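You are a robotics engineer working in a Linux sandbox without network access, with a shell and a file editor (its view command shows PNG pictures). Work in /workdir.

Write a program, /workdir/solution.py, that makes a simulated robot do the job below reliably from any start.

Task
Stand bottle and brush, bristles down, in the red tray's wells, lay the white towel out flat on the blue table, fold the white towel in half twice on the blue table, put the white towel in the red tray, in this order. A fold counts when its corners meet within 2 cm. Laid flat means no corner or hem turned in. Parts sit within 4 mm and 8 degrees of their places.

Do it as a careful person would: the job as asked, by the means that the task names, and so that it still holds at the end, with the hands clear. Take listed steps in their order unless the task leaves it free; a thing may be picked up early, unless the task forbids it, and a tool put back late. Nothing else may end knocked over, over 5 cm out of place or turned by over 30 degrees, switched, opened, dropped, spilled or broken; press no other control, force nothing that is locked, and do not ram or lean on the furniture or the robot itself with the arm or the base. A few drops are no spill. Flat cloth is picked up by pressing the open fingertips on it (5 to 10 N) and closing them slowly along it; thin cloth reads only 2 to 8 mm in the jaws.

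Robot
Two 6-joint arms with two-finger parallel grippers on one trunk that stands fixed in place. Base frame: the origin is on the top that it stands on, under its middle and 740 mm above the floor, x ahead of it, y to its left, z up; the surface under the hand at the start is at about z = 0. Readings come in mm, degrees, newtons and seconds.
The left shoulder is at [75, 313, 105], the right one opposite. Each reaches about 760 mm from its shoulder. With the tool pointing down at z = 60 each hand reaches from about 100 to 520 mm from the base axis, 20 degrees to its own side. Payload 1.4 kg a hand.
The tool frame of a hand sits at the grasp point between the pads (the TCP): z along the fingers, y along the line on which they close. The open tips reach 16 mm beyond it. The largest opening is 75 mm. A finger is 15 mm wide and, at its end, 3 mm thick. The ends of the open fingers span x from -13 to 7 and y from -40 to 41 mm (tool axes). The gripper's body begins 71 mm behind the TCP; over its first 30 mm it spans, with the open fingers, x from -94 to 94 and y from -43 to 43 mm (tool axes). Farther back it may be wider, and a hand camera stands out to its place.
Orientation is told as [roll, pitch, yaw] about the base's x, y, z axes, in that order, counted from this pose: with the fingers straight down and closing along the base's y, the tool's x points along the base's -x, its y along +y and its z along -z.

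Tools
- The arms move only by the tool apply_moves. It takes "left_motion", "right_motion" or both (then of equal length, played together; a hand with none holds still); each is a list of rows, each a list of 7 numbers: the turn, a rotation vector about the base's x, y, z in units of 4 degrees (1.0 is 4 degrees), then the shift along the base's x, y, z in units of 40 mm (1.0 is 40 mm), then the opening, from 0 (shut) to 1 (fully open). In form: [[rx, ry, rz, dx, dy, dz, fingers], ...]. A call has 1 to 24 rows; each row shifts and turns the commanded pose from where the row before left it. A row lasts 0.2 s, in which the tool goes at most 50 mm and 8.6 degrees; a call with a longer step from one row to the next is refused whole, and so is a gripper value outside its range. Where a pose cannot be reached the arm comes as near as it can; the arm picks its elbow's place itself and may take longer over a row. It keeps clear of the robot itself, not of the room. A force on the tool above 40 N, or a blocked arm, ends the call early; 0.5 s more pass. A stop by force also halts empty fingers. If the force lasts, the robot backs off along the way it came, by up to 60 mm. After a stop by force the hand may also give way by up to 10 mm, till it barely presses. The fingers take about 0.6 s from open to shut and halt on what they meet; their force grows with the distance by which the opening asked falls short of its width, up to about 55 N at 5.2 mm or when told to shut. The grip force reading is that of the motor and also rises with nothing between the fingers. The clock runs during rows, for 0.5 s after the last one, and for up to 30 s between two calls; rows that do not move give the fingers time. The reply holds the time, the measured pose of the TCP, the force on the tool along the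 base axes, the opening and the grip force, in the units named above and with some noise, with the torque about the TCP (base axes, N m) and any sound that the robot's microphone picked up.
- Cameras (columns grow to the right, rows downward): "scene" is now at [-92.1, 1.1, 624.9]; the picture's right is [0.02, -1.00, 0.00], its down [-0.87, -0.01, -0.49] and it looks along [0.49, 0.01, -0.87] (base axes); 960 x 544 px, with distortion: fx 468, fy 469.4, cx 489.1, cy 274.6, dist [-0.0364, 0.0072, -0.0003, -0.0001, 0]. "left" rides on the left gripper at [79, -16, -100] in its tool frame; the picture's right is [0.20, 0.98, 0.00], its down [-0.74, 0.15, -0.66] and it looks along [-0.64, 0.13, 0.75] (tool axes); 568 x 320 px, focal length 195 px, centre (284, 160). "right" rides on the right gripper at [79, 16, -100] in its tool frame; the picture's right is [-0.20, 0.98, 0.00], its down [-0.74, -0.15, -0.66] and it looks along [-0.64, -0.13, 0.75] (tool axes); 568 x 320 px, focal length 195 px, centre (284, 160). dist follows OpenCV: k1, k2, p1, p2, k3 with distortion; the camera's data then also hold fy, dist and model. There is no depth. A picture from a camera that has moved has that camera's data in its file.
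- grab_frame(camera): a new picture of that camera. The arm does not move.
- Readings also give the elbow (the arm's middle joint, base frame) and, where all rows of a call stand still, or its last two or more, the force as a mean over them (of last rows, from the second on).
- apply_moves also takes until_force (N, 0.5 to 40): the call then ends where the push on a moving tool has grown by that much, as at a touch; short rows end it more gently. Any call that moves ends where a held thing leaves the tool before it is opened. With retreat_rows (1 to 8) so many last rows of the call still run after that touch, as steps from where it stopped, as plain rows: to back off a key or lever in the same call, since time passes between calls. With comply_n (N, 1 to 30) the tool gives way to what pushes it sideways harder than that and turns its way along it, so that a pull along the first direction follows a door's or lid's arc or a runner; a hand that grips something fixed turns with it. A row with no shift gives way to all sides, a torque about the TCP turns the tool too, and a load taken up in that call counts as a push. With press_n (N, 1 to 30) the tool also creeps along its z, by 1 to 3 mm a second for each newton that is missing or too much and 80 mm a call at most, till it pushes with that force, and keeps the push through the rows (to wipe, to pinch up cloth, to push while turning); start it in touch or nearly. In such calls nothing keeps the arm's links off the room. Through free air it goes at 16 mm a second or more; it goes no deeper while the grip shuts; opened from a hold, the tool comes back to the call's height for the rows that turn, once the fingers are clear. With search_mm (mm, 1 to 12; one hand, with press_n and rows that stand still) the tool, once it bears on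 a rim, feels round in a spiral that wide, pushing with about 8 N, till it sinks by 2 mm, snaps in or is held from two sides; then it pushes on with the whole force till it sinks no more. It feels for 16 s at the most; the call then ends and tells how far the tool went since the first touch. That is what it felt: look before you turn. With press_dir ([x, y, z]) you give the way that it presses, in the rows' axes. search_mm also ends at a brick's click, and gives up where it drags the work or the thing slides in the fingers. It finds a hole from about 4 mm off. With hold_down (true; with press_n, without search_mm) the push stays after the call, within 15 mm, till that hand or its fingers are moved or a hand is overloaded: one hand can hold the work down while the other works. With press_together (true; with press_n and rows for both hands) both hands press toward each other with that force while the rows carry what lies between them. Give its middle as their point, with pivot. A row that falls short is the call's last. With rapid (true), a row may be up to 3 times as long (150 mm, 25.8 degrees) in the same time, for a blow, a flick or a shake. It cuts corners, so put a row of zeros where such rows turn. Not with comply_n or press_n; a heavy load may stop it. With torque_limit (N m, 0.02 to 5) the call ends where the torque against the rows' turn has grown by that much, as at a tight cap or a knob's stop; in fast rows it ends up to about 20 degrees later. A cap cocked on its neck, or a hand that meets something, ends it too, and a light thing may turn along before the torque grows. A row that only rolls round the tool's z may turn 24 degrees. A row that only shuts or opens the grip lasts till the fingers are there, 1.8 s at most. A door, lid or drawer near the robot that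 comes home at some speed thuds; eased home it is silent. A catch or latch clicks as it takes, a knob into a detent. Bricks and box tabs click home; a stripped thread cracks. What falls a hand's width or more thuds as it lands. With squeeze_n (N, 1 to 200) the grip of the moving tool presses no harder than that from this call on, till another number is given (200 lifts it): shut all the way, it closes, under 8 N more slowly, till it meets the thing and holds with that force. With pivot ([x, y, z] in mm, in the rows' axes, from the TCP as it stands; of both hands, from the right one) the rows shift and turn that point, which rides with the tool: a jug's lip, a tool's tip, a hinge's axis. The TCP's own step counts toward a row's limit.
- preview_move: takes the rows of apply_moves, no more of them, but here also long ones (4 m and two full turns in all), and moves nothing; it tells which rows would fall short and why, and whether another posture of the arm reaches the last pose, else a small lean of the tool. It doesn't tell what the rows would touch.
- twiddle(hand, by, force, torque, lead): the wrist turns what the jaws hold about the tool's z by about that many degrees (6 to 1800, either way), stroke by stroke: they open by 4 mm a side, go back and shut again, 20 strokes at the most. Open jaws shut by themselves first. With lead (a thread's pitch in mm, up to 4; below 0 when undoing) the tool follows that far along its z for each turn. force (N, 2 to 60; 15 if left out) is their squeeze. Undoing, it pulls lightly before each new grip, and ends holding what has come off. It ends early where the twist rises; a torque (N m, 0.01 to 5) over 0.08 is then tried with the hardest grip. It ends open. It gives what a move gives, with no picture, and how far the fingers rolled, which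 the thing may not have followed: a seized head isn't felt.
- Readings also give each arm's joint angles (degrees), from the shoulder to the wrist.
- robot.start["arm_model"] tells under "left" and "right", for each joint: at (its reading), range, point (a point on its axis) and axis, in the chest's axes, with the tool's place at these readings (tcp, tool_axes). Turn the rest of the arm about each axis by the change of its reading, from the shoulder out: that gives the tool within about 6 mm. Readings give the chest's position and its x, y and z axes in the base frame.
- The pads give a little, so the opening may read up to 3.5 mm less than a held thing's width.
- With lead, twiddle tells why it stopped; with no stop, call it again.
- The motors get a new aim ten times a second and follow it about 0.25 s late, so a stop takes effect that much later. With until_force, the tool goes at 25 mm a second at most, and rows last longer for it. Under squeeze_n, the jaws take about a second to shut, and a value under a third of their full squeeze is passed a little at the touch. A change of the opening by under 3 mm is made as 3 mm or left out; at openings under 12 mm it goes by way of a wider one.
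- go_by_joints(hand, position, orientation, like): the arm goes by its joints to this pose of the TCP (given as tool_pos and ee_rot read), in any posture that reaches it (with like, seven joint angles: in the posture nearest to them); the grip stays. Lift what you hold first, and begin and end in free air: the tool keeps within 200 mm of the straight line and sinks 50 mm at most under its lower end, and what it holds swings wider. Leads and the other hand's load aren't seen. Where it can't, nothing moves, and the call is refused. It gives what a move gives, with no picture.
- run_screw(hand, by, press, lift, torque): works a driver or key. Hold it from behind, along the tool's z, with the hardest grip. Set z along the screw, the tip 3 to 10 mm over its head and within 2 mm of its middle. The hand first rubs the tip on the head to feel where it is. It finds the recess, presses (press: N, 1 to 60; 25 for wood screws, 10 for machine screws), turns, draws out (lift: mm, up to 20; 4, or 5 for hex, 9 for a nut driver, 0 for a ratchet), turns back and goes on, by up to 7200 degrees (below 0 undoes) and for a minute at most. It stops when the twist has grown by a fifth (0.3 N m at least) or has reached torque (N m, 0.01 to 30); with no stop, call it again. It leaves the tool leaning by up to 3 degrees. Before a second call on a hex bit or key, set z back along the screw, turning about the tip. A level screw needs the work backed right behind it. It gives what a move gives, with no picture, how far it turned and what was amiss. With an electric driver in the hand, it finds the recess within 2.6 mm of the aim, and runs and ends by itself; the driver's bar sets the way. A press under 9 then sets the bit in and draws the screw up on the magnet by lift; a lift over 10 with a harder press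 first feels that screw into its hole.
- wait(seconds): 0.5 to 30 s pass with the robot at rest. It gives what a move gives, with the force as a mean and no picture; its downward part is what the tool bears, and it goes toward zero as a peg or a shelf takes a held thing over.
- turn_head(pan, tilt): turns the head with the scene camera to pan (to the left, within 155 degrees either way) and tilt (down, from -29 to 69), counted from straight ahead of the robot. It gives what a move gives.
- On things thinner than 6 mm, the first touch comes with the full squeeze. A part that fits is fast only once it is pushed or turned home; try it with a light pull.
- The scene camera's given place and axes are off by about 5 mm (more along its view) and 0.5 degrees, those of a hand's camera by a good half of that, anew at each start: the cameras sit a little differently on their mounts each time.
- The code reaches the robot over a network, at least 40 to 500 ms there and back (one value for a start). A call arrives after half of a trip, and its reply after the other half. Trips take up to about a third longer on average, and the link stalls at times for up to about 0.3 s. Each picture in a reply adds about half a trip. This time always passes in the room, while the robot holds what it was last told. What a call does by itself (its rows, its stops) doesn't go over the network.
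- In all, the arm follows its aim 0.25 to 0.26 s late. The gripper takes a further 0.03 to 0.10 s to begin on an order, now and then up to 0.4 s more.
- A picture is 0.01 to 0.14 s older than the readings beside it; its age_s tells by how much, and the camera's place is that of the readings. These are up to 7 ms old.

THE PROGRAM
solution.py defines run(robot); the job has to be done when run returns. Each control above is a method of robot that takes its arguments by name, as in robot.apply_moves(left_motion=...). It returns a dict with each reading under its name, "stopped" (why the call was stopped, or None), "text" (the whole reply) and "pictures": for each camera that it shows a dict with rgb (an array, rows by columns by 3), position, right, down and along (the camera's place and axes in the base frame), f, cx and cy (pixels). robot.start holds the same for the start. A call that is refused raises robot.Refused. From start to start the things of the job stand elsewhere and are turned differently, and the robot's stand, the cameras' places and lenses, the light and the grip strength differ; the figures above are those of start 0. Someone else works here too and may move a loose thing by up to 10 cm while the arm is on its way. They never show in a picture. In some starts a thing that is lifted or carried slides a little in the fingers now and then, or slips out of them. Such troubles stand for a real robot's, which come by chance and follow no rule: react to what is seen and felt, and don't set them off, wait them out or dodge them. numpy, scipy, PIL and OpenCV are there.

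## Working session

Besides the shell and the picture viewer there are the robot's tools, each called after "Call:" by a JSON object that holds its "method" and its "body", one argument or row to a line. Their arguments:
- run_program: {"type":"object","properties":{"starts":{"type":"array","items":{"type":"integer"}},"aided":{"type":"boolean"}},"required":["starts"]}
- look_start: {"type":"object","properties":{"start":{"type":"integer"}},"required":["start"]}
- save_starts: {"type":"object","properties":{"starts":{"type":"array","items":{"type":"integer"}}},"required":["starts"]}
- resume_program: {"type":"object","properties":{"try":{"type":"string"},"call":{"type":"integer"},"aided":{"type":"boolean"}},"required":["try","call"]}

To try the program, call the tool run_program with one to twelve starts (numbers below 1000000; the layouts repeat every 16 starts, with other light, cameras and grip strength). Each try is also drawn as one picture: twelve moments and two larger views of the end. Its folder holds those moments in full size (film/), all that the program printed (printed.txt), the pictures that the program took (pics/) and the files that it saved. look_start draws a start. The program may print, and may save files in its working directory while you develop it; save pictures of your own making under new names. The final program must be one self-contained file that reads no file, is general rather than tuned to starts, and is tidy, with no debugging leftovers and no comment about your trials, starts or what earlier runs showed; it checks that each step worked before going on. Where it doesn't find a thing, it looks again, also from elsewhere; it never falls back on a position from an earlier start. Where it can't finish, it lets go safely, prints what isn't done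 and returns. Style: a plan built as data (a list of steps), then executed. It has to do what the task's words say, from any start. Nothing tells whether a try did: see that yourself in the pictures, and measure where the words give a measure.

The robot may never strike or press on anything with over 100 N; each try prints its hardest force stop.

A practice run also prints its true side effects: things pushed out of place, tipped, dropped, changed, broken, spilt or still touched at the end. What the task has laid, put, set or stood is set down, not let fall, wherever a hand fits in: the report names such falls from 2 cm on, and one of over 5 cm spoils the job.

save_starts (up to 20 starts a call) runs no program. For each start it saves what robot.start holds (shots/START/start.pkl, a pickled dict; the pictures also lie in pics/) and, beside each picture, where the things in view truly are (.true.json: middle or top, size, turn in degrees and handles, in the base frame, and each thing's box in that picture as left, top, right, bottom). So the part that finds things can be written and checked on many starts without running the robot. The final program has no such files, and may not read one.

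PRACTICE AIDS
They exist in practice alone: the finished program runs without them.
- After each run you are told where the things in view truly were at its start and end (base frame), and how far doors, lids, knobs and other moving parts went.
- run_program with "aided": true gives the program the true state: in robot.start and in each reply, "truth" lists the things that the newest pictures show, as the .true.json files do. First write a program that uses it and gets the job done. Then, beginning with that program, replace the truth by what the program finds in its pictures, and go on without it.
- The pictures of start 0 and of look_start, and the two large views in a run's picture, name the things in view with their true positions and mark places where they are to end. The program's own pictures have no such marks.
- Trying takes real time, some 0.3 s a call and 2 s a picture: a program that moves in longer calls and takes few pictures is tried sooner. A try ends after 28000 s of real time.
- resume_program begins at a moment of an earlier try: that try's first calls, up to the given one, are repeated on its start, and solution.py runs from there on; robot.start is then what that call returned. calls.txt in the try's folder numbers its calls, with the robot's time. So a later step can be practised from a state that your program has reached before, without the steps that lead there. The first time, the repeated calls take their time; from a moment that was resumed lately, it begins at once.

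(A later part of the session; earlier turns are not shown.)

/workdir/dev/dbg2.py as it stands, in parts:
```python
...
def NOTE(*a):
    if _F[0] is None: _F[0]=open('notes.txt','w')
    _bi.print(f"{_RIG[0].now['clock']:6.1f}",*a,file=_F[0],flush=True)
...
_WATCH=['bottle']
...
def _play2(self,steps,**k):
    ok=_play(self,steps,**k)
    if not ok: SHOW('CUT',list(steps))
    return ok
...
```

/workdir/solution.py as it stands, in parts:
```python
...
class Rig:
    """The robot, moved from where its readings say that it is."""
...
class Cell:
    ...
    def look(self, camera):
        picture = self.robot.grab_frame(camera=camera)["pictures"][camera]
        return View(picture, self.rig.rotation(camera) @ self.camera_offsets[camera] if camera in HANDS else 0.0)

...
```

Call:
{"method": "run_program", "body": {
  "starts": [200,201,202,203,204,205,206,207,208,209,210,211]
}}

```text
start 200: the program ran to its end; ended at 398 s after 259 calls; force stops 0; side effects: none; picture: runs/050_start200/film.png
truly, at the start (base frame, mm): green spotter bottle middle [464.0, 70.0, 62.0], turned -161.0 degrees; tamping brush middle [482.0, 248.0, 53.0], turned 1.0 degrees; white towel middle [281.0, -312.0, 9.0], its own corners [[329.0, -391.0, 9.0], [418.0, -111.0, 18.0], [119.0, -232.0, 3.0], [197.0, -511.0, 3.0]], 66% lying open; blue table top [265.0, -90.0, 0.0], turned -90.0 degrees; red tray top [265.0, 68.0, 4.0], turned 90.0 degrees; red tray middle [265.0, 100.0, 18.0], turned 90.0 degrees; red carpet disc middle [291.0, -670.0, 24.0], turned 90.0 degrees; blue carpet disc middle [237.0, -670.0, 24.0], turned 90.0 degrees; disc stand middle [210.0, -670.0, 9.0], turned 90.0 degrees; green carpet disc middle [183.0, -670.0, 24.0], turned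 90.0 degrees
truly, at the end (base frame, mm): green spotter bottle middle [220.0, 230.0, 66.0], turned -121.0 degrees; tamping brush middle [310.0, 231.0, 57.0], turned 91.0 degrees; white towel middle [259.0, 65.0, 16.0], its own corners [[335.0, -36.0, 13.0], [335.0, -34.0, 7.0], [338.0, -25.0, 27.0], [329.0, -34.0, 18.0]], 28% lying open; blue table top [265.0, -90.0, 0.0], turned -90.0 degrees; red tray top [265.0, 67.0, 4.0], turned 90.0 degrees; clear press plate middle [75.0, 730.0, 20.0], turned 90.0 degrees; collecting vial middle [144.0, -765.0, 28.0], turned 90.0 degrees; white extractor lid middle [65.0, -845.0, 21.0], turned 90.0 degrees; yellow carpet disc middle [129.0, -670.0, 24.0], turned 90.0 degrees; collecting vial middle [196.0, -765.0, 28.0], turned 90.0 degrees; plate board middle [165.0, 730.0, 9.0], turned 90.0 degrees; green carpet disc middle [183.0, -670.0, 24.0], turned 90.0 degrees; disc stand middle [210.0, -670.0, 9.0], turned 90.0 degrees; collecting vial middle [248.0, -765.0, 28.0], turned 90.0 degrees; blue carpet disc middle [237.0, -670.0, 24.0], turned 90.0 degrees; leaflet middle [-109.0, -970.0, 133.0], turned 90.0 degrees

start 201: the program ran to its end; ended at 660 s after 374 calls; force stops 0; side effects: none; picture: runs/050_start201/film.png
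truly, at the start (base frame, mm): green spotter bottle middle [423.0, 122.0, 62.0], turned -107.0 degrees; tamping brush middle [537.0, 190.0, 53.0], turned 138.0 degrees; white towel middle [300.0, -242.0, 9.0], its own corners [[330.0, -330.0, 9.0], [477.0, -75.0, 18.0], [160.0, -129.0, 3.0], [175.0, -418.0, 3.0]], 66% lying open; blue table top [265.0, 10.0, 0.0], turned -90.0 degrees; red tray top [265.0, 168.0, 4.0], turned 90.0 degrees; red tray middle [265.0, 200.0, 18.0], turned 90.0 degrees; red carpet disc middle [291.0, -570.0, 24.0], turned 90.0 degrees; blue carpet disc middle [237.0, -570.0, 24.0], turned 90.0 degrees; disc stand middle [210.0, -570.0, 9.0], turned 90.0 degrees; green carpet disc middle [183.0, -570.0, 24.0], turned 90.0 degrees; collecting vial middle [300.0, -665.0, 28.0], turned 90.0 degrees; yellow carpet disc middle [129.0, -570.0, 24.0], turned 90.0 degrees; collecting vial middle [248.0, -665.0, 28.0], turned 90.0 degrees; collecting vial middle [196.0, -665.0, 28.0], turned 90.0 degrees
truly, at the end (base frame, mm): green spotter bottle middle [220.0, 331.0, 66.0], turned -127.0 degrees; tamping brush middle [311.0, 331.0, 57.0], turned 89.0 degrees; white towel middle [261.0, 150.0, 16.0], its own corners [[325.0, 41.0, 30.0], [322.0, 41.0, 20.0], [350.0, 90.0, 12.0], [314.0, 41.0, 33.0]], 28% lying open; blue table top [265.0, 10.0, 0.0], turned -90.0 degrees; red tray top [265.0, 168.0, 4.0], turned 90.0 degrees; white extractor lid middle [65.0, -745.0, 21.0], turned 90.0 degrees; collecting vial middle [144.0, -665.0, 28.0], turned 90.0 degrees; leaflet middle [-109.0, -870.0, 133.0], turned 90.0 degrees; collecting vial middle [196.0, -665.0, 28.0], turned 90.0 degrees; clear press plate middle [75.0, 830.0, 20.0], turned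 90.0 degrees; yellow carpet disc middle [129.0, -570.0, 24.0], turned 90.0 degrees; residue extractor middle [222.0, -860.0, 46.0], turned 90.0 degrees; collecting vial middle [248.0, -665.0, 28.0], turned 90.0 degrees; green carpet disc middle [183.0, -570.0, 24.0], turned 90.0 degrees; plate board middle [165.0, 830.0, 9.0], turned 90.0 degrees; disc stand middle [210.0, -570.0, 9.0], turned 90.0 degrees

start 202: the program ran to its end; ended at 477 s after 286 calls; force stops 0; side effects: none; picture: runs/050_start202/film.png
truly, at the start (base frame, mm): green spotter bottle middle [436.0, 232.0, 62.0], turned 79.0 degrees; tamping brush middle [416.0, 381.0, 53.0], turned 150.0 degrees; white towel middle [277.0, -216.0, 9.0], its own corners [[331.0, -292.0, 9.0], [397.0, -5.0, 18.0], [109.0, -149.0, 3.0], [209.0, -421.0, 3.0]], 67% lying open; blue table top [265.0, 10.0, 0.0], turned -90.0 degrees; red tray top [265.0, 168.0, 4.0], turned 90.0 degrees; red tray middle [265.0, 200.0, 18.0], turned 90.0 degrees; red carpet disc middle [291.0, -570.0, 24.0], turned 90.0 degrees; blue carpet disc middle [237.0, -570.0, 24.0], turned 90.0 degrees; clear press plate middle [255.0, 830.0, 20.0], turned 90.0 degrees; disc stand middle [210.0, -570.0, 9.0], turned 90.0 degrees; clear press plate middle [165.0, 830.0, 20.0], turned 90.0 degrees; plate board middle [165.0, 830.0, 9.0], turned 90.0 degrees; green carpet disc middle [183.0, -570.0, 24.0], turned 90.0 degrees; collecting vial middle [300.0, -665.0, 28.0], turned 90.0 degrees; yellow carpet disc middle [129.0, -570.0, 24.0], turned 90.0 degrees; collecting vial middle [248.0, -665.0, 28.0], turned 90.0 degrees
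truly, at the end (base frame, mm): green spotter bottle middle [220.0, 332.0, 66.0], turned 44.0 degrees; tamping brush middle [311.0, 331.0, 57.0], turned 90.0 degrees; white towel middle [269.0, 165.0, 16.0], its own corners [[354.0, 73.0, 7.0], [354.0, 70.0, 18.0], [334.0, 59.0, 16.0], [332.0, 68.0, 24.0]], 27% lying open; blue table top [265.0, 10.0, 0.0], turned -90.0 degrees; red tray top [265.0, 168.0, 4.0], turned 90.0 degrees; white extractor lid middle [65.0, -745.0, 21.0], turned 90.0 degrees; collecting vial middle [144.0, -665.0, 28.0], turned 90.0 degrees; leaflet middle [-109.0, -870.0, 133.0], turned 90.0 degrees; collecting vial middle [196.0, -665.0, 28.0], turned 90.0 degrees; yellow carpet disc middle [129.0, -570.0, 24.0], turned 90.0 degrees; residue extractor middle [222.0, -860.0, 46.0], turned 90.0 degrees; collecting vial middle [248.0, -665.0, 28.0], turned 90.0 degrees; green carpet disc middle [183.0, -570.0, 24.0], turned 90.0 degrees; disc stand middle [210.0, -570.0, 9.0], turned 90.0 degrees; blue carpet disc middle [237.0, -570.0, 24.0], turned 90.0 degrees; collecting vial middle [300.0, -665.0, 28.0], turned 90.0 degrees

start 203: the program ran to its end; ended at 467 s after 307 calls; force stops 0; side effects: none; picture: runs/050_start203/film.png
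truly, at the start (base frame, mm): green spotter bottle middle [423.0, 241.0, 62.0], turned -60.0 degrees; tamping brush middle [512.0, 304.0, 53.0], turned 76.0 degrees; white towel middle [294.0, -281.0, 9.0], its own corners [[349.0, -356.0, 9.0], [411.0, -68.0, 18.0], [125.0, -217.0, 3.0], [230.0, -487.0, 3.0]], 67% lying open; blue table top [265.0, -40.0, 0.0], turned -90.0 degrees; red tray top [265.0, 118.0, 4.0], turned 90.0 degrees; red tray middle [265.0, 150.0, 18.0], turned 90.0 degrees; red carpet disc middle [291.0, -620.0, 24.0], turned 90.0 degrees; blue carpet disc middle [237.0, -620.0, 24.0], turned 90.0 degrees; disc stand middle [210.0, -620.0, 9.0], turned 90.0 degrees; green carpet disc middle [183.0, -620.0, 24.0], turned 90.0 degrees; yellow carpet disc middle [129.0, -620.0, 24.0], turned 90.0 degrees; collecting vial middle [300.0, -715.0, 28.0], turned 90.0 degrees
truly, at the end (base frame, mm): green spotter bottle middle [206.0, 284.0, 66.0], turned -20.0 degrees; tamping brush middle [295.0, 289.0, 57.0], turned 91.0 degrees; white towel middle [246.0, 121.0, 17.0], its own corners [[326.0, 29.0, 7.0], [320.0, 26.0, 13.0], [327.0, 27.0, 18.0], [327.0, 37.0, 23.0]], 26% lying open; blue table top [265.0, -40.0, 0.0], turned -90.0 degrees; red tray top [257.0, 123.0, 4.0], turned 93.0 degrees; white extractor lid middle [65.0, -795.0, 21.0], turned 90.0 degrees; collecting vial middle [144.0, -715.0, 28.0], turned 90.0 degrees; clear press plate middle [75.0, 780.0, 20.0], turned 90.0 degrees; leaflet middle [-109.0, -920.0, 133.0], turned 90.0 degrees; yellow carpet disc middle [129.0, -620.0, 24.0], turned 90.0 degrees; collecting vial middle [196.0, -715.0, 28.0], turned 90.0 degrees; plate board middle [165.0, 780.0, 9.0], turned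 90.0 degrees; green carpet disc middle [183.0, -620.0, 24.0], turned 90.0 degrees; collecting vial middle [248.0, -715.0, 28.0], turned 90.0 degrees; clear press plate middle [255.0, 780.0, 20.0], turned 90.0 degrees; residue extractor middle [222.0, -910.0, 46.0], turned 90.0 degrees

start 204: the program ran to its end; ended at 401 s after 236 calls; force stops 0; side effects: none; picture: runs/050_start204/film.png
truly, at the start (base frame, mm): green spotter bottle middle [416.0, 241.0, 62.0], turned -156.0 degrees; tamping brush middle [432.0, 111.0, 53.0], turned -105.0 degrees; white towel middle [322.0, -236.0, 9.0], its own corners [[321.0, -329.0, 9.0], [544.0, -138.0, 18.0], [227.0, -83.0, 3.0], [146.0, -362.0, 3.0]], 67% lying open; blue table top [265.0, 10.0, 0.0], turned -90.0 degrees; red tray top [265.0, 168.0, 4.0], turned 90.0 degrees; red tray middle [265.0, 200.0, 18.0], turned 90.0 degrees; red carpet disc middle [291.0, -570.0, 24.0], turned 90.0 degrees; blue carpet disc middle [237.0, -570.0, 24.0], turned 90.0 degrees; disc stand middle [210.0, -570.0, 9.0], turned 90.0 degrees; green carpet disc middle [183.0, -570.0, 24.0], turned 90.0 degrees; collecting vial middle [300.0, -665.0, 28.0], turned 90.0 degrees; yellow carpet disc middle [129.0, -570.0, 24.0], turned 90.0 degrees; collecting vial middle [248.0, -665.0, 28.0], turned 90.0 degrees; collecting vial middle [196.0, -665.0, 28.0], turned 90.0 degrees
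truly, at the end (base frame, mm): green spotter bottle middle [220.0, 331.0, 66.0], turned 168.0 degrees; tamping brush middle [311.0, 331.0, 57.0], turned -89.0 degrees; white towel middle [261.0, 175.0, 16.0], its own corners [[335.0, 77.0, 12.0], [334.0, 82.0, 7.0], [341.0, 83.0, 29.0], [343.0, 78.0, 17.0]], 28% lying open; blue table top [265.0, 10.0, 0.0], turned -90.0 degrees; red tray top [265.0, 168.0, 4.0], turned 90.0 degrees; white extractor lid middle [65.0, -745.0, 21.0], turned 90.0 degrees; leaflet middle [-109.0, -870.0, 133.0], turned 90.0 degrees; collecting vial middle [144.0, -665.0, 28.0], turned 90.0 degrees; collecting vial middle [196.0, -665.0, 28.0], turned 90.0 degrees; residue extractor middle [222.0, -860.0, 46.0], turned 90.0 degrees; yellow carpet disc middle [129.0, -570.0, 24.0], turned 90.0 degrees; plate board middle [165.0, 830.0, 9.0], turned 90.0 degrees; collecting vial middle [248.0, -665.0, 28.0], turned 90.0 degrees; green carpet disc middle [183.0, -570.0, 24.0], turned 90.0 degrees; disc stand middle [210.0, -570.0, 9.0], turned 90.0 degrees; blue carpet disc middle [237.0, -570.0, 24.0], turned 90.0 degrees

start 205: the program ran to its end; ended at 376 s after 251 calls; force stops 0; side effects: none; picture: runs/050_start205/film.png
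truly, at the start (base frame, mm): green spotter bottle middle [494.0, 352.0, 62.0], turned -1.0 degrees; tamping brush middle [427.0, 180.0, 53.0], turned 75.0 degrees; white towel middle [329.0, -194.0, 9.0], its own corners [[340.0, -286.0, 9.0], [536.0, -66.0, 18.0], [214.0, -54.0, 3.0], [171.0, -341.0, 3.0]], 67% lying open; blue table top [265.0, 10.0, 0.0], turned -90.0 degrees; red tray top [265.0, 168.0, 4.0], turned 90.0 degrees; red tray middle [265.0, 200.0, 18.0], turned 90.0 degrees; red carpet disc middle [291.0, -570.0, 24.0], turned 90.0 degrees; blue carpet disc middle [237.0, -570.0, 24.0], turned 90.0 degrees; disc stand middle [210.0, -570.0, 9.0], turned 90.0 degrees; clear press plate middle [255.0, 830.0, 20.0], turned 90.0 degrees; green carpet disc middle [183.0, -570.0, 24.0], turned 90.0 degrees; clear press plate middle [165.0, 830.0, 20.0], turned 90.0 degrees; plate board middle [165.0, 830.0, 9.0], turned 90.0 degrees; collecting vial middle [300.0, -665.0, 28.0], turned 90.0 degrees; yellow carpet disc middle [129.0, -570.0, 24.0], turned 90.0 degrees; clear press plate middle [75.0, 830.0, 20.0], turned 90.0 degrees
truly, at the end (base frame, mm): green spotter bottle middle [220.0, 330.0, 66.0], turned 37.0 degrees; tamping brush middle [310.0, 331.0, 57.0], turned 90.0 degrees; white towel middle [266.0, 165.0, 16.0], its own corners [[350.0, 73.0, 12.0], [348.0, 81.0, 7.0], [356.0, 95.0, 26.0], [355.0, 74.0, 17.0]], 28% lying open; blue table top [265.0, 10.0, 0.0], turned -90.0 degrees; red tray top [265.0, 168.0, 4.0], turned 90.0 degrees; white extractor lid middle [65.0, -745.0, 21.0], turned 90.0 degrees; leaflet middle [-109.0, -870.0, 133.0], turned 90.0 degrees; collecting vial middle [144.0, -665.0, 28.0], turned 90.0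 degrees; clear press plate middle [75.0, 830.0, 20.0], turned 90.0 degrees; collecting vial middle [196.0, -665.0, 28.0], turned 90.0 degrees; residue extractor middle [222.0, -860.0, 46.0], turned 90.0 degrees; yellow carpet disc middle [129.0, -570.0, 24.0], turned 90.0 degrees; plate board middle [165.0, 830.0, 9.0], turned 90.0 degrees; collecting vial middle [248.0, -665.0, 28.0], turned 90.0 degrees; green carpet disc middle [183.0, -570.0, 24.0], turned 90.0 degrees; disc stand middle [210.0, -570.0, 9.0], turned 90.0 degrees

start 206: the program ran to its end; ended at 462 s after 301 calls; force stops 0; side effects: none; picture: runs/050_start206/film.png
truly, at the start (base frame, mm): green spotter bottle middle [414.0, 442.0, 62.0], turned -119.0 degrees; tamping brush middle [508.0, 315.0, 53.0], turned 20.0 degrees; white towel middle [238.0, -129.0, 9.0], its own corners [[279.0, -212.0, 9.0], [391.0, 60.0, 18.0], [83.0, -36.0, 3.0], [138.0, -321.0, 3.0]], 67% lying open; blue table top [265.0, 60.0, 0.0], turned -90.0 degrees; red tray top [265.0, 218.0, 4.0], turned 90.0 degrees; red carpet disc middle [291.0, -520.0, 24.0], turned 90.0 degrees; red tray middle [265.0, 250.0, 18.0], turned 90.0 degrees; blue carpet disc middle [237.0, -520.0, 24.0], turned 90.0 degrees; disc stand middle [210.0, -520.0, 9.0], turned 90.0 degrees; green carpet disc middle [183.0, -520.0, 24.0], turned 90.0 degrees; collecting vial middle [300.0, -615.0, 28.0], turned 90.0 degrees; yellow carpet disc middle [129.0, -520.0, 24.0], turned 90.0 degrees; collecting vial middle [248.0, -615.0, 28.0], turned 90.0 degrees; clear press plate middle [165.0, 880.0, 20.0], turned 90.0 degrees; clear press plate middle [255.0, 880.0, 20.0], turned 90.0 degrees; plate board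 middle [165.0, 880.0, 9.0], turned 90.0 degrees
truly, at the end (base frame, mm): green spotter bottle middle [221.0, 381.0, 66.0], turned -81.0 degrees; tamping brush middle [310.0, 382.0, 57.0], turned 90.0 degrees; white towel middle [246.0, 229.0, 17.0], its own corners [[312.0, 123.0, 12.0], [314.0, 129.0, 7.0], [317.0, 132.0, 28.0], [313.0, 125.0, 18.0]], 27% lying open; blue table top [265.0, 60.0, 0.0], turned -90.0 degrees; red tray top [265.0, 218.0, 4.0], turned 90.0 degrees; leaflet middle [-109.0, -820.0, 133.0], turned 90.0 degrees; white extractor lid middle [65.0, -695.0, 21.0], turned 90.0 degrees; residue extractor middle [222.0, -810.0, 46.0], turned 90.0 degrees; collecting vial middle [196.0, -615.0, 28.0], turned 90.0 degrees; yellow carpet disc middle [129.0, -520.0, 24.0], turned 90.0 degrees; collecting vial middle [248.0, -615.0, 28.0], turned 90.0 degrees; green carpet disc middle [183.0, -520.0, 24.0], turned 90.0 degrees; collecting vial middle [300.0, -615.0, 28.0], turned 90.0 degrees; disc stand middle [210.0, -520.0, 9.0], turned 90.0 degrees; blue carpet disc middle [237.0, -520.0, 24.0], turned 90.0 degrees; red carpet disc middle [291.0, -520.0, 24.0], turned 90.0 degrees
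fold the towel in half: a hand was stopped while it carried the towel

start 207: the program ran to its end; ended at 112 s after 91 calls; force stops 0; side effects: kit tray is still touched; picture: runs/050_start207/film.png
truly, at the start (base frame, mm): green spotter bottle middle [537.0, 229.0, 62.0], turned -44.0 degrees; tamping brush middle [499.0, 307.0, 53.0], turned 177.0 degrees; white towel middle [246.0, -147.0, 9.0], its own corners [[295.0, -226.0, 9.0], [380.0, 56.0, 18.0], [83.0, -69.0, 3.0], [165.0, -348.0, 3.0]], 67% lying open; blue table top [265.0, 110.0, 0.0], turned -90.0 degrees; red tray top [265.0, 268.0, 4.0], turned 90.0 degrees; red tray middle [265.0, 300.0, 18.0], turned 90.0 degrees; red carpet disc middle [291.0, -470.0, 24.0], turned 90.0 degrees; disc stand middle [210.0, -470.0, 9.0], turned 90.0 degrees; green carpet disc middle [183.0, -470.0, 24.0], turned 90.0 degrees; collecting vial middle [300.0, -565.0, 28.0], turned 90.0 degrees; collecting vial middle [248.0, -565.0, 28.0], turned 90.0 degrees; yellow carpet disc middle [129.0, -470.0, 24.0], turned 90.0 degrees; collecting vial middle [196.0, -565.0, 28.0], turned 90.0 degrees; collecting vial middle [144.0, -565.0, 28.0], turned 90.0 degrees
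truly, at the end (base frame, mm): green spotter bottle middle [415.0, 400.0, 19.0], turned 172.0 degrees; tamping brush middle [499.0, 307.0, 53.0], turned 177.0 degrees; white towel middle [246.0, -147.0, 9.0], its own corners [[295.0, -226.0, 9.0], [380.0, 56.0, 18.0], [83.0, -69.0, 3.0], [165.0, -348.0, 3.0]], 67% lying open; blue table top [265.0, 110.0, 0.0], turned -90.0 degrees; red tray top [213.0, 272.0, 4.0], turned 98.0 degrees; leaflet middle [-109.0, -770.0, 133.0], turned 90.0 degrees; white extractor lid middle [65.0, -645.0, 21.0], turned 90.0 degrees; residue extractor middle [222.0, -760.0, 46.0], turned 90.0 degrees; collecting vial middle [196.0, -565.0, 28.0], turned 90.0 degrees; collecting vial middle [248.0, -565.0, 28.0], turned 90.0 degrees; green carpet disc middle [183.0, -470.0, 24.0], turned 90.0 degrees; collecting vial middle [300.0, -565.0, 28.0], turned 90.0 degrees; disc stand middle [210.0, -470.0, 9.0], turned 90.0 degrees; blue carpet disc middle [237.0, -470.0, 24.0], turned 90.0 degrees; red carpet disc middle [291.0, -470.0, 24.0], turned 90.0 degrees; red tray middle [208.0, 304.0, 18.0], turned 98.0 degrees
stand the bottle in its well: the bottle has slipped in the fingers
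stand the bottle in its well: the bottle is not to be seen
stand the bottle in its well: the bottle is not to be seen
stand the bottle in its well: the bottle is not to be seen
stand the bottle in its well: the bottle is not to be seen
stand the bottle in its well: the bottle is not to be seen
stand the bottle in its well: the bottle is not to be seen
stand the bottle in its well: the bottle is not to be seen
Not done: stand the bottle in its well; stand the brush in its well; lay the towel out flat; fold the towel in half; draw the folded towel in line with the tray; fold the towel in half again; put the towel in the tray

start 208: the program ran to its end; ended at 391 s after 258 calls; force stops 0; side effects: none; picture: runs/050_start208/film.png
truly, at the start (base frame, mm): green spotter bottle middle [471.0, 396.0, 62.0], turned 180.0 degrees; tamping brush middle [511.0, 201.0, 53.0], turned -144.0 degrees; white towel middle [343.0, -215.0, 9.0], its own corners [[350.0, -307.0, 9.0], [555.0, -96.0, 18.0], [234.0, -71.0, 3.0], [179.0, -355.0, 3.0]], 67% lying open; blue table top [265.0, 10.0, 0.0], turned -90.0 degrees; red tray top [265.0, 168.0, 4.0], turned 90.0 degrees; red tray middle [265.0, 200.0, 18.0], turned 90.0 degrees; red carpet disc middle [291.0, -570.0, 24.0], turned 90.0 degrees; blue carpet disc middle [237.0, -570.0, 24.0], turned 90.0 degrees; clear press plate middle [255.0, 830.0, 20.0], turned 90.0 degrees; disc stand middle [210.0, -570.0, 9.0], turned 90.0 degrees; clear press plate middle [165.0, 830.0, 20.0], turned 90.0 degrees; green carpet disc middle [183.0, -570.0, 24.0], turned 90.0 degrees; plate board middle [165.0, 830.0, 9.0], turned 90.0 degrees; clear press plate middle [75.0, 830.0, 20.0], turned 90.0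 degrees; collecting vial middle [300.0, -665.0, 28.0], turned 90.0 degrees; yellow carpet disc middle [129.0, -570.0, 24.0], turned 90.0 degrees
truly, at the end (base frame, mm): green spotter bottle middle [221.0, 331.0, 66.0], turned -149.0 degrees; tamping brush middle [311.0, 331.0, 57.0], turned -90.0 degrees; white towel middle [256.0, 170.0, 16.0], its own corners [[331.0, 68.0, 13.0], [331.0, 73.0, 7.0], [333.0, 81.0, 28.0], [335.0, 75.0, 18.0]], 27% lying open; blue table top [265.0, 10.0, 0.0], turned -90.0 degrees; red tray top [265.0, 168.0, 4.0], turned 90.0 degrees; white extractor lid middle [65.0, -745.0, 21.0], turned 90.0 degrees; leaflet middle [-109.0, -870.0, 133.0], turned 90.0 degrees; collecting vial middle [144.0, -665.0, 28.0], turned 90.0 degrees; clear press plate middle [75.0, 830.0, 20.0], turned 90.0 degrees; collecting vial middle [196.0, -665.0, 28.0], turned 90.0 degrees; residue extractor middle [222.0, -860.0, 46.0], turned 90.0 degrees; yellow carpet disc middle [129.0, -570.0, 24.0], turned 90.0 degrees; plate board middle [165.0, 830.0, 9.0], turned 90.0 degrees; collecting vial middle [248.0, -665.0, 28.0], turned 90.0 degrees; green carpet disc middle [183.0, -570.0, 24.0], turned 90.0 degrees; disc stand middle [210.0, -570.0, 9.0], turned 90.0 degrees

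start 209: the program ran to its end; ended at 461 s after 257 calls; force stops 0; side effects: none; picture: runs/050_start209/film.png
truly, at the start (base frame, mm): green spotter bottle middle [452.0, 267.0, 62.0], turned 42.0 degrees; tamping brush middle [479.0, 104.0, 53.0], turned 165.0 degrees; white towel middle [327.0, -183.0, 9.0], its own corners [[318.0, -276.0, 9.0], [557.0, -104.0, 18.0], [245.0, -23.0, 3.0], [141.0, -293.0, 3.0]], 67% lying open; blue table top [265.0, 10.0, 0.0], turned -90.0 degrees; red tray top [265.0, 168.0, 4.0], turned 90.0 degrees; red tray middle [265.0, 200.0, 18.0], turned 90.0 degrees; red carpet disc middle [291.0, -570.0, 24.0], turned 90.0 degrees; blue carpet disc middle [237.0, -570.0, 24.0], turned 90.0 degrees; disc stand middle [210.0, -570.0, 9.0], turned 90.0 degrees; green carpet disc middle [183.0, -570.0, 24.0], turned 90.0 degrees; clear press plate middle [255.0, 830.0, 20.0], turned 90.0 degrees; clear press plate middle [165.0, 830.0, 20.0], turned 90.0 degrees; plate board middle [165.0, 830.0, 9.0], turned 90.0 degrees; collecting vial middle [300.0, -665.0, 28.0], turned 90.0 degrees; yellow carpet disc middle [129.0, -570.0, 24.0], turned 90.0 degrees; collecting vial middle [248.0, -665.0, 28.0], turned 90.0 degrees
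truly, at the end (base frame, mm): green spotter bottle middle [219.0, 331.0, 66.0], turned 3.0 degrees; tamping brush middle [311.0, 332.0, 57.0], turned -90.0 degrees; white towel middle [249.0, 179.0, 17.0], its own corners [[320.0, 78.0, 12.0], [322.0, 83.0, 7.0], [327.0, 88.0, 24.0], [315.0, 77.0, 18.0]], 28% lying open; blue table top [265.0, 10.0, 0.0], turned -90.0 degrees; red tray top [265.0, 167.0, 4.0], turned 90.0 degrees; white extractor lid middle [65.0, -745.0, 21.0], turned 90.0 degrees; leaflet middle [-109.0, -870.0, 133.0], turned 90.0 degrees; collecting vial middle [144.0, -665.0, 28.0], turned 90.0 degrees; collecting vial middle [196.0, -665.0, 28.0], turned 90.0 degrees; residue extractor middle [222.0, -860.0, 46.0], turned 90.0 degrees; yellow carpet disc middle [129.0, -570.0, 24.0], turned 90.0 degrees; collecting vial middle [248.0, -665.0, 28.0], turned 90.0 degrees; green carpet disc middle [183.0, -570.0, 24.0], turned 90.0 degrees; disc stand middle [210.0, -570.0, 9.0], turned 90.0 degrees; blue carpet disc middle [237.0, -570.0, 24.0], turned 90.0 degrees; collecting vial middle [300.0, -665.0, 28.0], turned 90.0 degrees

start 210: the program ran to its end; ended at 399 s after 276 calls; force stops 0; side effects: none; picture: runs/050_start210/film.png
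truly, at the start (base frame, mm): green spotter bottle middle [456.0, 115.0, 62.0], turned 118.0 degrees; tamping brush middle [476.0, 297.0, 53.0], turned 25.0 degrees; white towel middle [354.0, -200.0, 9.0], its own corners [[397.0, -282.0, 9.0], [503.0, -8.0, 18.0], [198.0, -110.0, 3.0], [258.0, -394.0, 3.0]], 67% lying open; blue table top [265.0, 10.0, 0.0], turned -90.0 degrees; red tray top [265.0, 168.0, 4.0], turned 90.0 degrees; red tray middle [265.0, 200.0, 18.0], turned 90.0 degrees; red carpet disc middle [291.0, -570.0, 24.0], turned 90.0 degrees; blue carpet disc middle [237.0, -570.0, 24.0], turned 90.0 degrees; disc stand middle [210.0, -570.0, 9.0], turned 90.0 degrees; green carpet disc middle [183.0, -570.0, 24.0], turned 90.0 degrees; collecting vial middle [300.0, -665.0, 28.0], turned 90.0 degrees; yellow carpet disc middle [129.0, -570.0, 24.0], turned 90.0 degrees; collecting vial middle [248.0, -665.0, 28.0], turned 90.0 degrees; collecting vial middle [196.0, -665.0, 28.0], turned 90.0 degrees
truly, at the end (base frame, mm): green spotter bottle middle [221.0, 332.0, 66.0], turned 95.0 degrees; tamping brush middle [311.0, 331.0, 57.0], turned 89.0 degrees; white towel middle [266.0, 163.0, 16.0], its own corners [[333.0, 51.0, 17.0], [331.0, 45.0, 7.0], [330.0, 77.0, 21.0], [310.0, 50.0, 18.0]], 28% lying open; blue table top [265.0, 10.0, 0.0], turned -90.0 degrees; red tray top [265.0, 168.0, 4.0], turned 90.0 degrees; white extractor lid middle [65.0, -745.0, 21.0], turned 90.0 degrees; collecting vial middle [144.0, -665.0, 28.0], turned 90.0 degrees; leaflet middle [-109.0, -870.0, 133.0], turned 90.0 degrees; collecting vial middle [196.0, -665.0, 28.0], turned 90.0 degrees; clear press plate middle [75.0, 830.0, 20.0], turned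 90.0 degrees; yellow carpet disc middle [129.0, -570.0, 24.0], turned 90.0 degrees; residue extractor middle [222.0, -860.0, 46.0], turned 90.0 degrees; collecting vial middle [248.0, -665.0, 28.0], turned 90.0 degrees; green carpet disc middle [183.0, -570.0, 24.0], turned 90.0 degrees; plate board middle [165.0, 830.0, 9.0], turned 90.0 degrees; disc stand middle [210.0, -570.0, 9.0], turned 90.0 degrees

start 211: the program ran to its end; ended at 415 s after 246 calls; force stops 0; side effects: none; picture: runs/050_start211/film.png
truly, at the start (base frame, mm): green spotter bottle middle [426.0, 75.0, 62.0], turned -162.0 degrees; tamping brush middle [414.0, 279.0, 53.0], turned -138.0 degrees; white towel middle [285.0, -236.0, 9.0], its own corners [[341.0, -310.0, 9.0], [401.0, -22.0, 18.0], [116.0, -173.0, 3.0], [222.0, -443.0, 3.0]], 67% lying open; blue table top [265.0, 10.0, 0.0], turned -90.0 degrees; red tray top [265.0, 168.0, 4.0], turned 90.0 degrees; red tray middle [265.0, 200.0, 18.0], turned 90.0 degrees; red carpet disc middle [291.0, -570.0, 24.0], turned 90.0 degrees; blue carpet disc middle [237.0, -570.0, 24.0], turned 90.0 degrees; disc stand middle [210.0, -570.0, 9.0], turned 90.0 degrees; green carpet disc middle [183.0, -570.0, 24.0], turned 90.0 degrees; collecting vial middle [300.0, -665.0, 28.0], turned 90.0 degrees; yellow carpet disc middle [129.0, -570.0, 24.0], turned 90.0 degrees; collecting vial middle [248.0, -665.0, 28.0], turned 90.0 degrees; collecting vial middle [196.0, -665.0, 28.0], turned 90.0 degrees
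truly, at the end (base frame, mm): green spotter bottle middle [220.0, 331.0, 66.0], turned -177.0 degrees; tamping brush middle [310.0, 331.0, 57.0], turned -91.0 degrees; white towel middle [245.0, 176.0, 17.0], its own corners [[330.0, 80.0, 14.0], [327.0, 82.0, 7.0], [320.0, 90.0, 27.0], [317.0, 79.0, 18.0]], 26% lying open; blue table top [265.0, 10.0, 0.0], turned -90.0 degrees; red tray top [265.0, 168.0, 4.0], turned 90.0 degrees; white extractor lid middle [65.0, -745.0, 21.0], turned 90.0 degrees; collecting vial middle [144.0, -665.0, 28.0], turned 90.0 degrees; leaflet middle [-109.0, -870.0, 133.0], turned 90.0 degrees; collecting vial middle [196.0, -665.0, 28.0], turned 90.0 degrees; yellow carpet disc middle [129.0, -570.0, 24.0], turned 90.0 degrees; residue extractor middle [222.0, -860.0, 46.0], turned 90.0 degrees; clear press plate middle [75.0, 830.0, 20.0], turned 90.0 degrees; collecting vial middle [248.0, -665.0, 28.0], turned 90.0 degrees; green carpet disc middle [183.0, -570.0, 24.0], turned 90.0 degrees; plate board middle [165.0, 830.0, 9.0], turned 90.0 degrees; disc stand middle [210.0, -570.0, 9.0], turned 90.0 degrees
```

```bash
cd /workdir; ls runs/050_start207 runs/050_start207/pics | head -60; cut -c1-260 runs/050_start207/calls.txt | head -64
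```

```text
runs/050_start207:
calls.txt
film
film.png
pics
printed.txt
solution.py

runs/050_start207/pics:
000_left.json
000_left.png
000_right.json
000_right.png
000_scene.json
000_scene.png
004_scene.json
004_scene.png
007_left.json
007_left.png
014_left.json
014_left.png
020_left.json
020_left.png
025_left.json
025_left.png
035_scene.json
035_scene.png
036_scene.json
036_scene.png
038_scene.json
038_scene.png
040_scene.json
040_scene.png
042_scene.json
042_scene.png
044_scene.json
044_scene.png
045_scene.json
045_scene.png
047_scene.json
047_scene.png
049_scene.json
049_scene.png
051_scene.json
051_scene.png
053_scene.json
053_scene.png
054_scene.json
054_scene.png
056_scene.json
056_scene.png
058_scene.json
058_scene.png
060_scene.json
060_scene.png
062_scene.json
062_scene.png
063_scene.json
063_scene.png
065_scene.json
1 4.7 s apply_moves
2 6.1 s turn_head
3 6.2 s grab_frame
4 11.9 s apply_moves
5 12.1 s grab_frame
6 14.2 s apply_moves
7 15.1 s apply_moves
8 15.9 s apply_moves
9 16.8 s apply_moves
10 17.7 s apply_moves
11 17.9 s grab_frame
12 19.0 s apply_moves
13 19.9 s apply_moves
14 20.8 s apply_moves
15 21.6 s apply_moves
16 22.5 s apply_moves
17 22.7 s grab_frame
18 24.0 s apply_moves
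19 25.9 s apply_moves
20 27.2 s apply_moves
21 27.3 s grab_frame
22 32.1 s apply_moves
23 33.2 s apply_moves
24 36.5 s apply_moves
25 37.7 s apply_moves
26 39.2 s apply_moves
27 44.5 s apply_moves
28 44.7 s grab_frame
29 45.1 s grab_frame
30 47.1 s turn_head
31 47.3 s grab_frame
32 49.7 s turn_head
33 49.9 s grab_frame
34 51.9 s turn_head
35 52.1 s grab_frame
36 54.1 s turn_head
37 54.2 s grab_frame
38 54.6 s grab_frame
39 56.7 s turn_head
40 56.9 s grab_frame
41 59.2 s turn_head
42 59.4 s grab_frame
43 61.5 s turn_head
44 61.6 s grab_frame
45 63.5 s turn_head
46 63.7 s grab_frame
47 64.1 s grab_frame
48 66.2 s turn_head
49 66.3 s grab_frame
50 68.7 s turn_head
51 68.9 s grab_frame
52 71.0 s turn_head
53 71.1 s grab_frame
54 73.1 s turn_head
55 73.3 s grab_frame
56 73.7 s grab_frame
57 75.8 s turn_head
58 75.9 s grab_frame
59 78.3 s turn_head
60 78.5 s grab_frame
61 80.6 s turn_head
62 80.8 s grab_frame
63 82.7 s turn_head
64 82.9 s grab_frame
```

View /workdir/runs/050_start207/film.png

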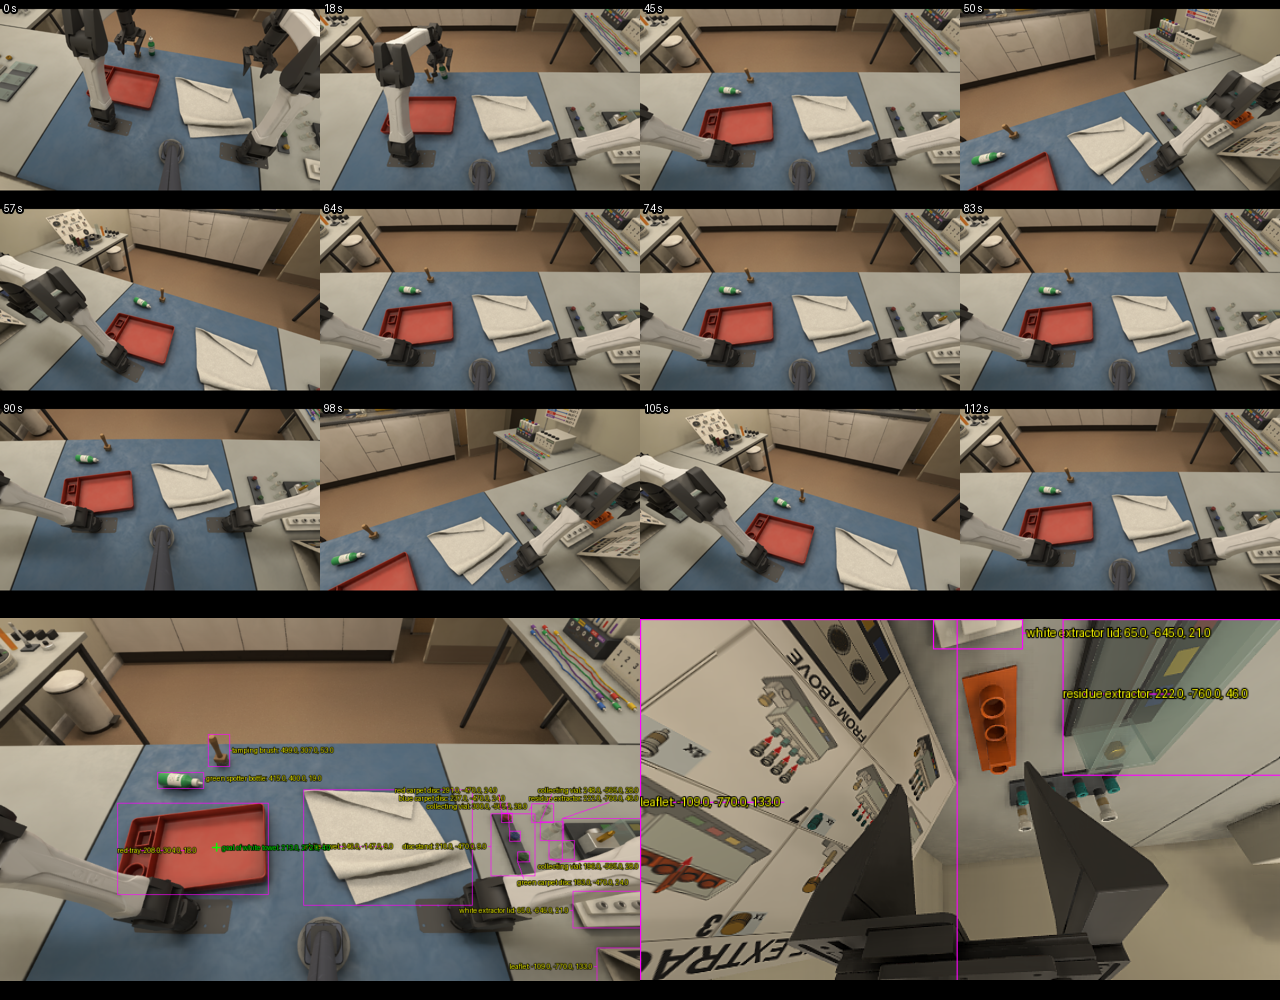

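```bash
cd /workdir && cat >> dev/dbg2.py <<'E'
def _truth_line(r):
    t=r.get('truth'); t=t if isinstance(t,list) or t is None else t['things']; o=''
    for x in t or []:
        if 'towel' in x['name'] and _WATCH[0]=='towel': o+=f" {np.array(x['own_corners']).astype(int).tolist()} top {x['top_z']}"
        elif _WATCH[0] in x['name']: o+=f" {x['centre']} yaw {x.get('yaw')} tilt {x.get('tilt')}"
        if x['name']=='red tray' and 'centre' in x: o+=f" tray {x['centre'][:2]}"
    return o
_T=[None]
def _play3(self,steps,**k):
    ok=_play2(self,steps,**k); n=self.now
    if _T[0] is None: _T[0]=open('trace.txt','w')
    _bi.print(f"{n['clock']:6.1f}",*[f"{h[0].upper()} {n[h+'_tool_pos']} {n[h+'_ee_rot']} o{n[h+'_opening']}" for h in steps],'rows',len(next(iter(steps.values()))),k or '',_truth_line(n),file=_T[0],flush=True)
    return ok
Rig.play=_play3
E
cat > dev/mk2.sh <<'E'
#!/bin/bash
# debug build without extra pictures
cd /workdir; cat src/[a-z]_*.py | sed -E "/#D\$/{s/; cell\.look\('[a-z]+'\)//g; /^ *cell\.look\('[a-z]+'\)  #D/d; /with suppress\(Trouble\): NOTE/d}" > solution.py; cat dev/dbg2.py dev/$1.py >> solution.py; python3 -c "import ast;ast.parse(open('solution.py').read())"; grep -n "look('" solution.py; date
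E
bash dev/mk2.sh p4
```

```text
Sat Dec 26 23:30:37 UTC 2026
```

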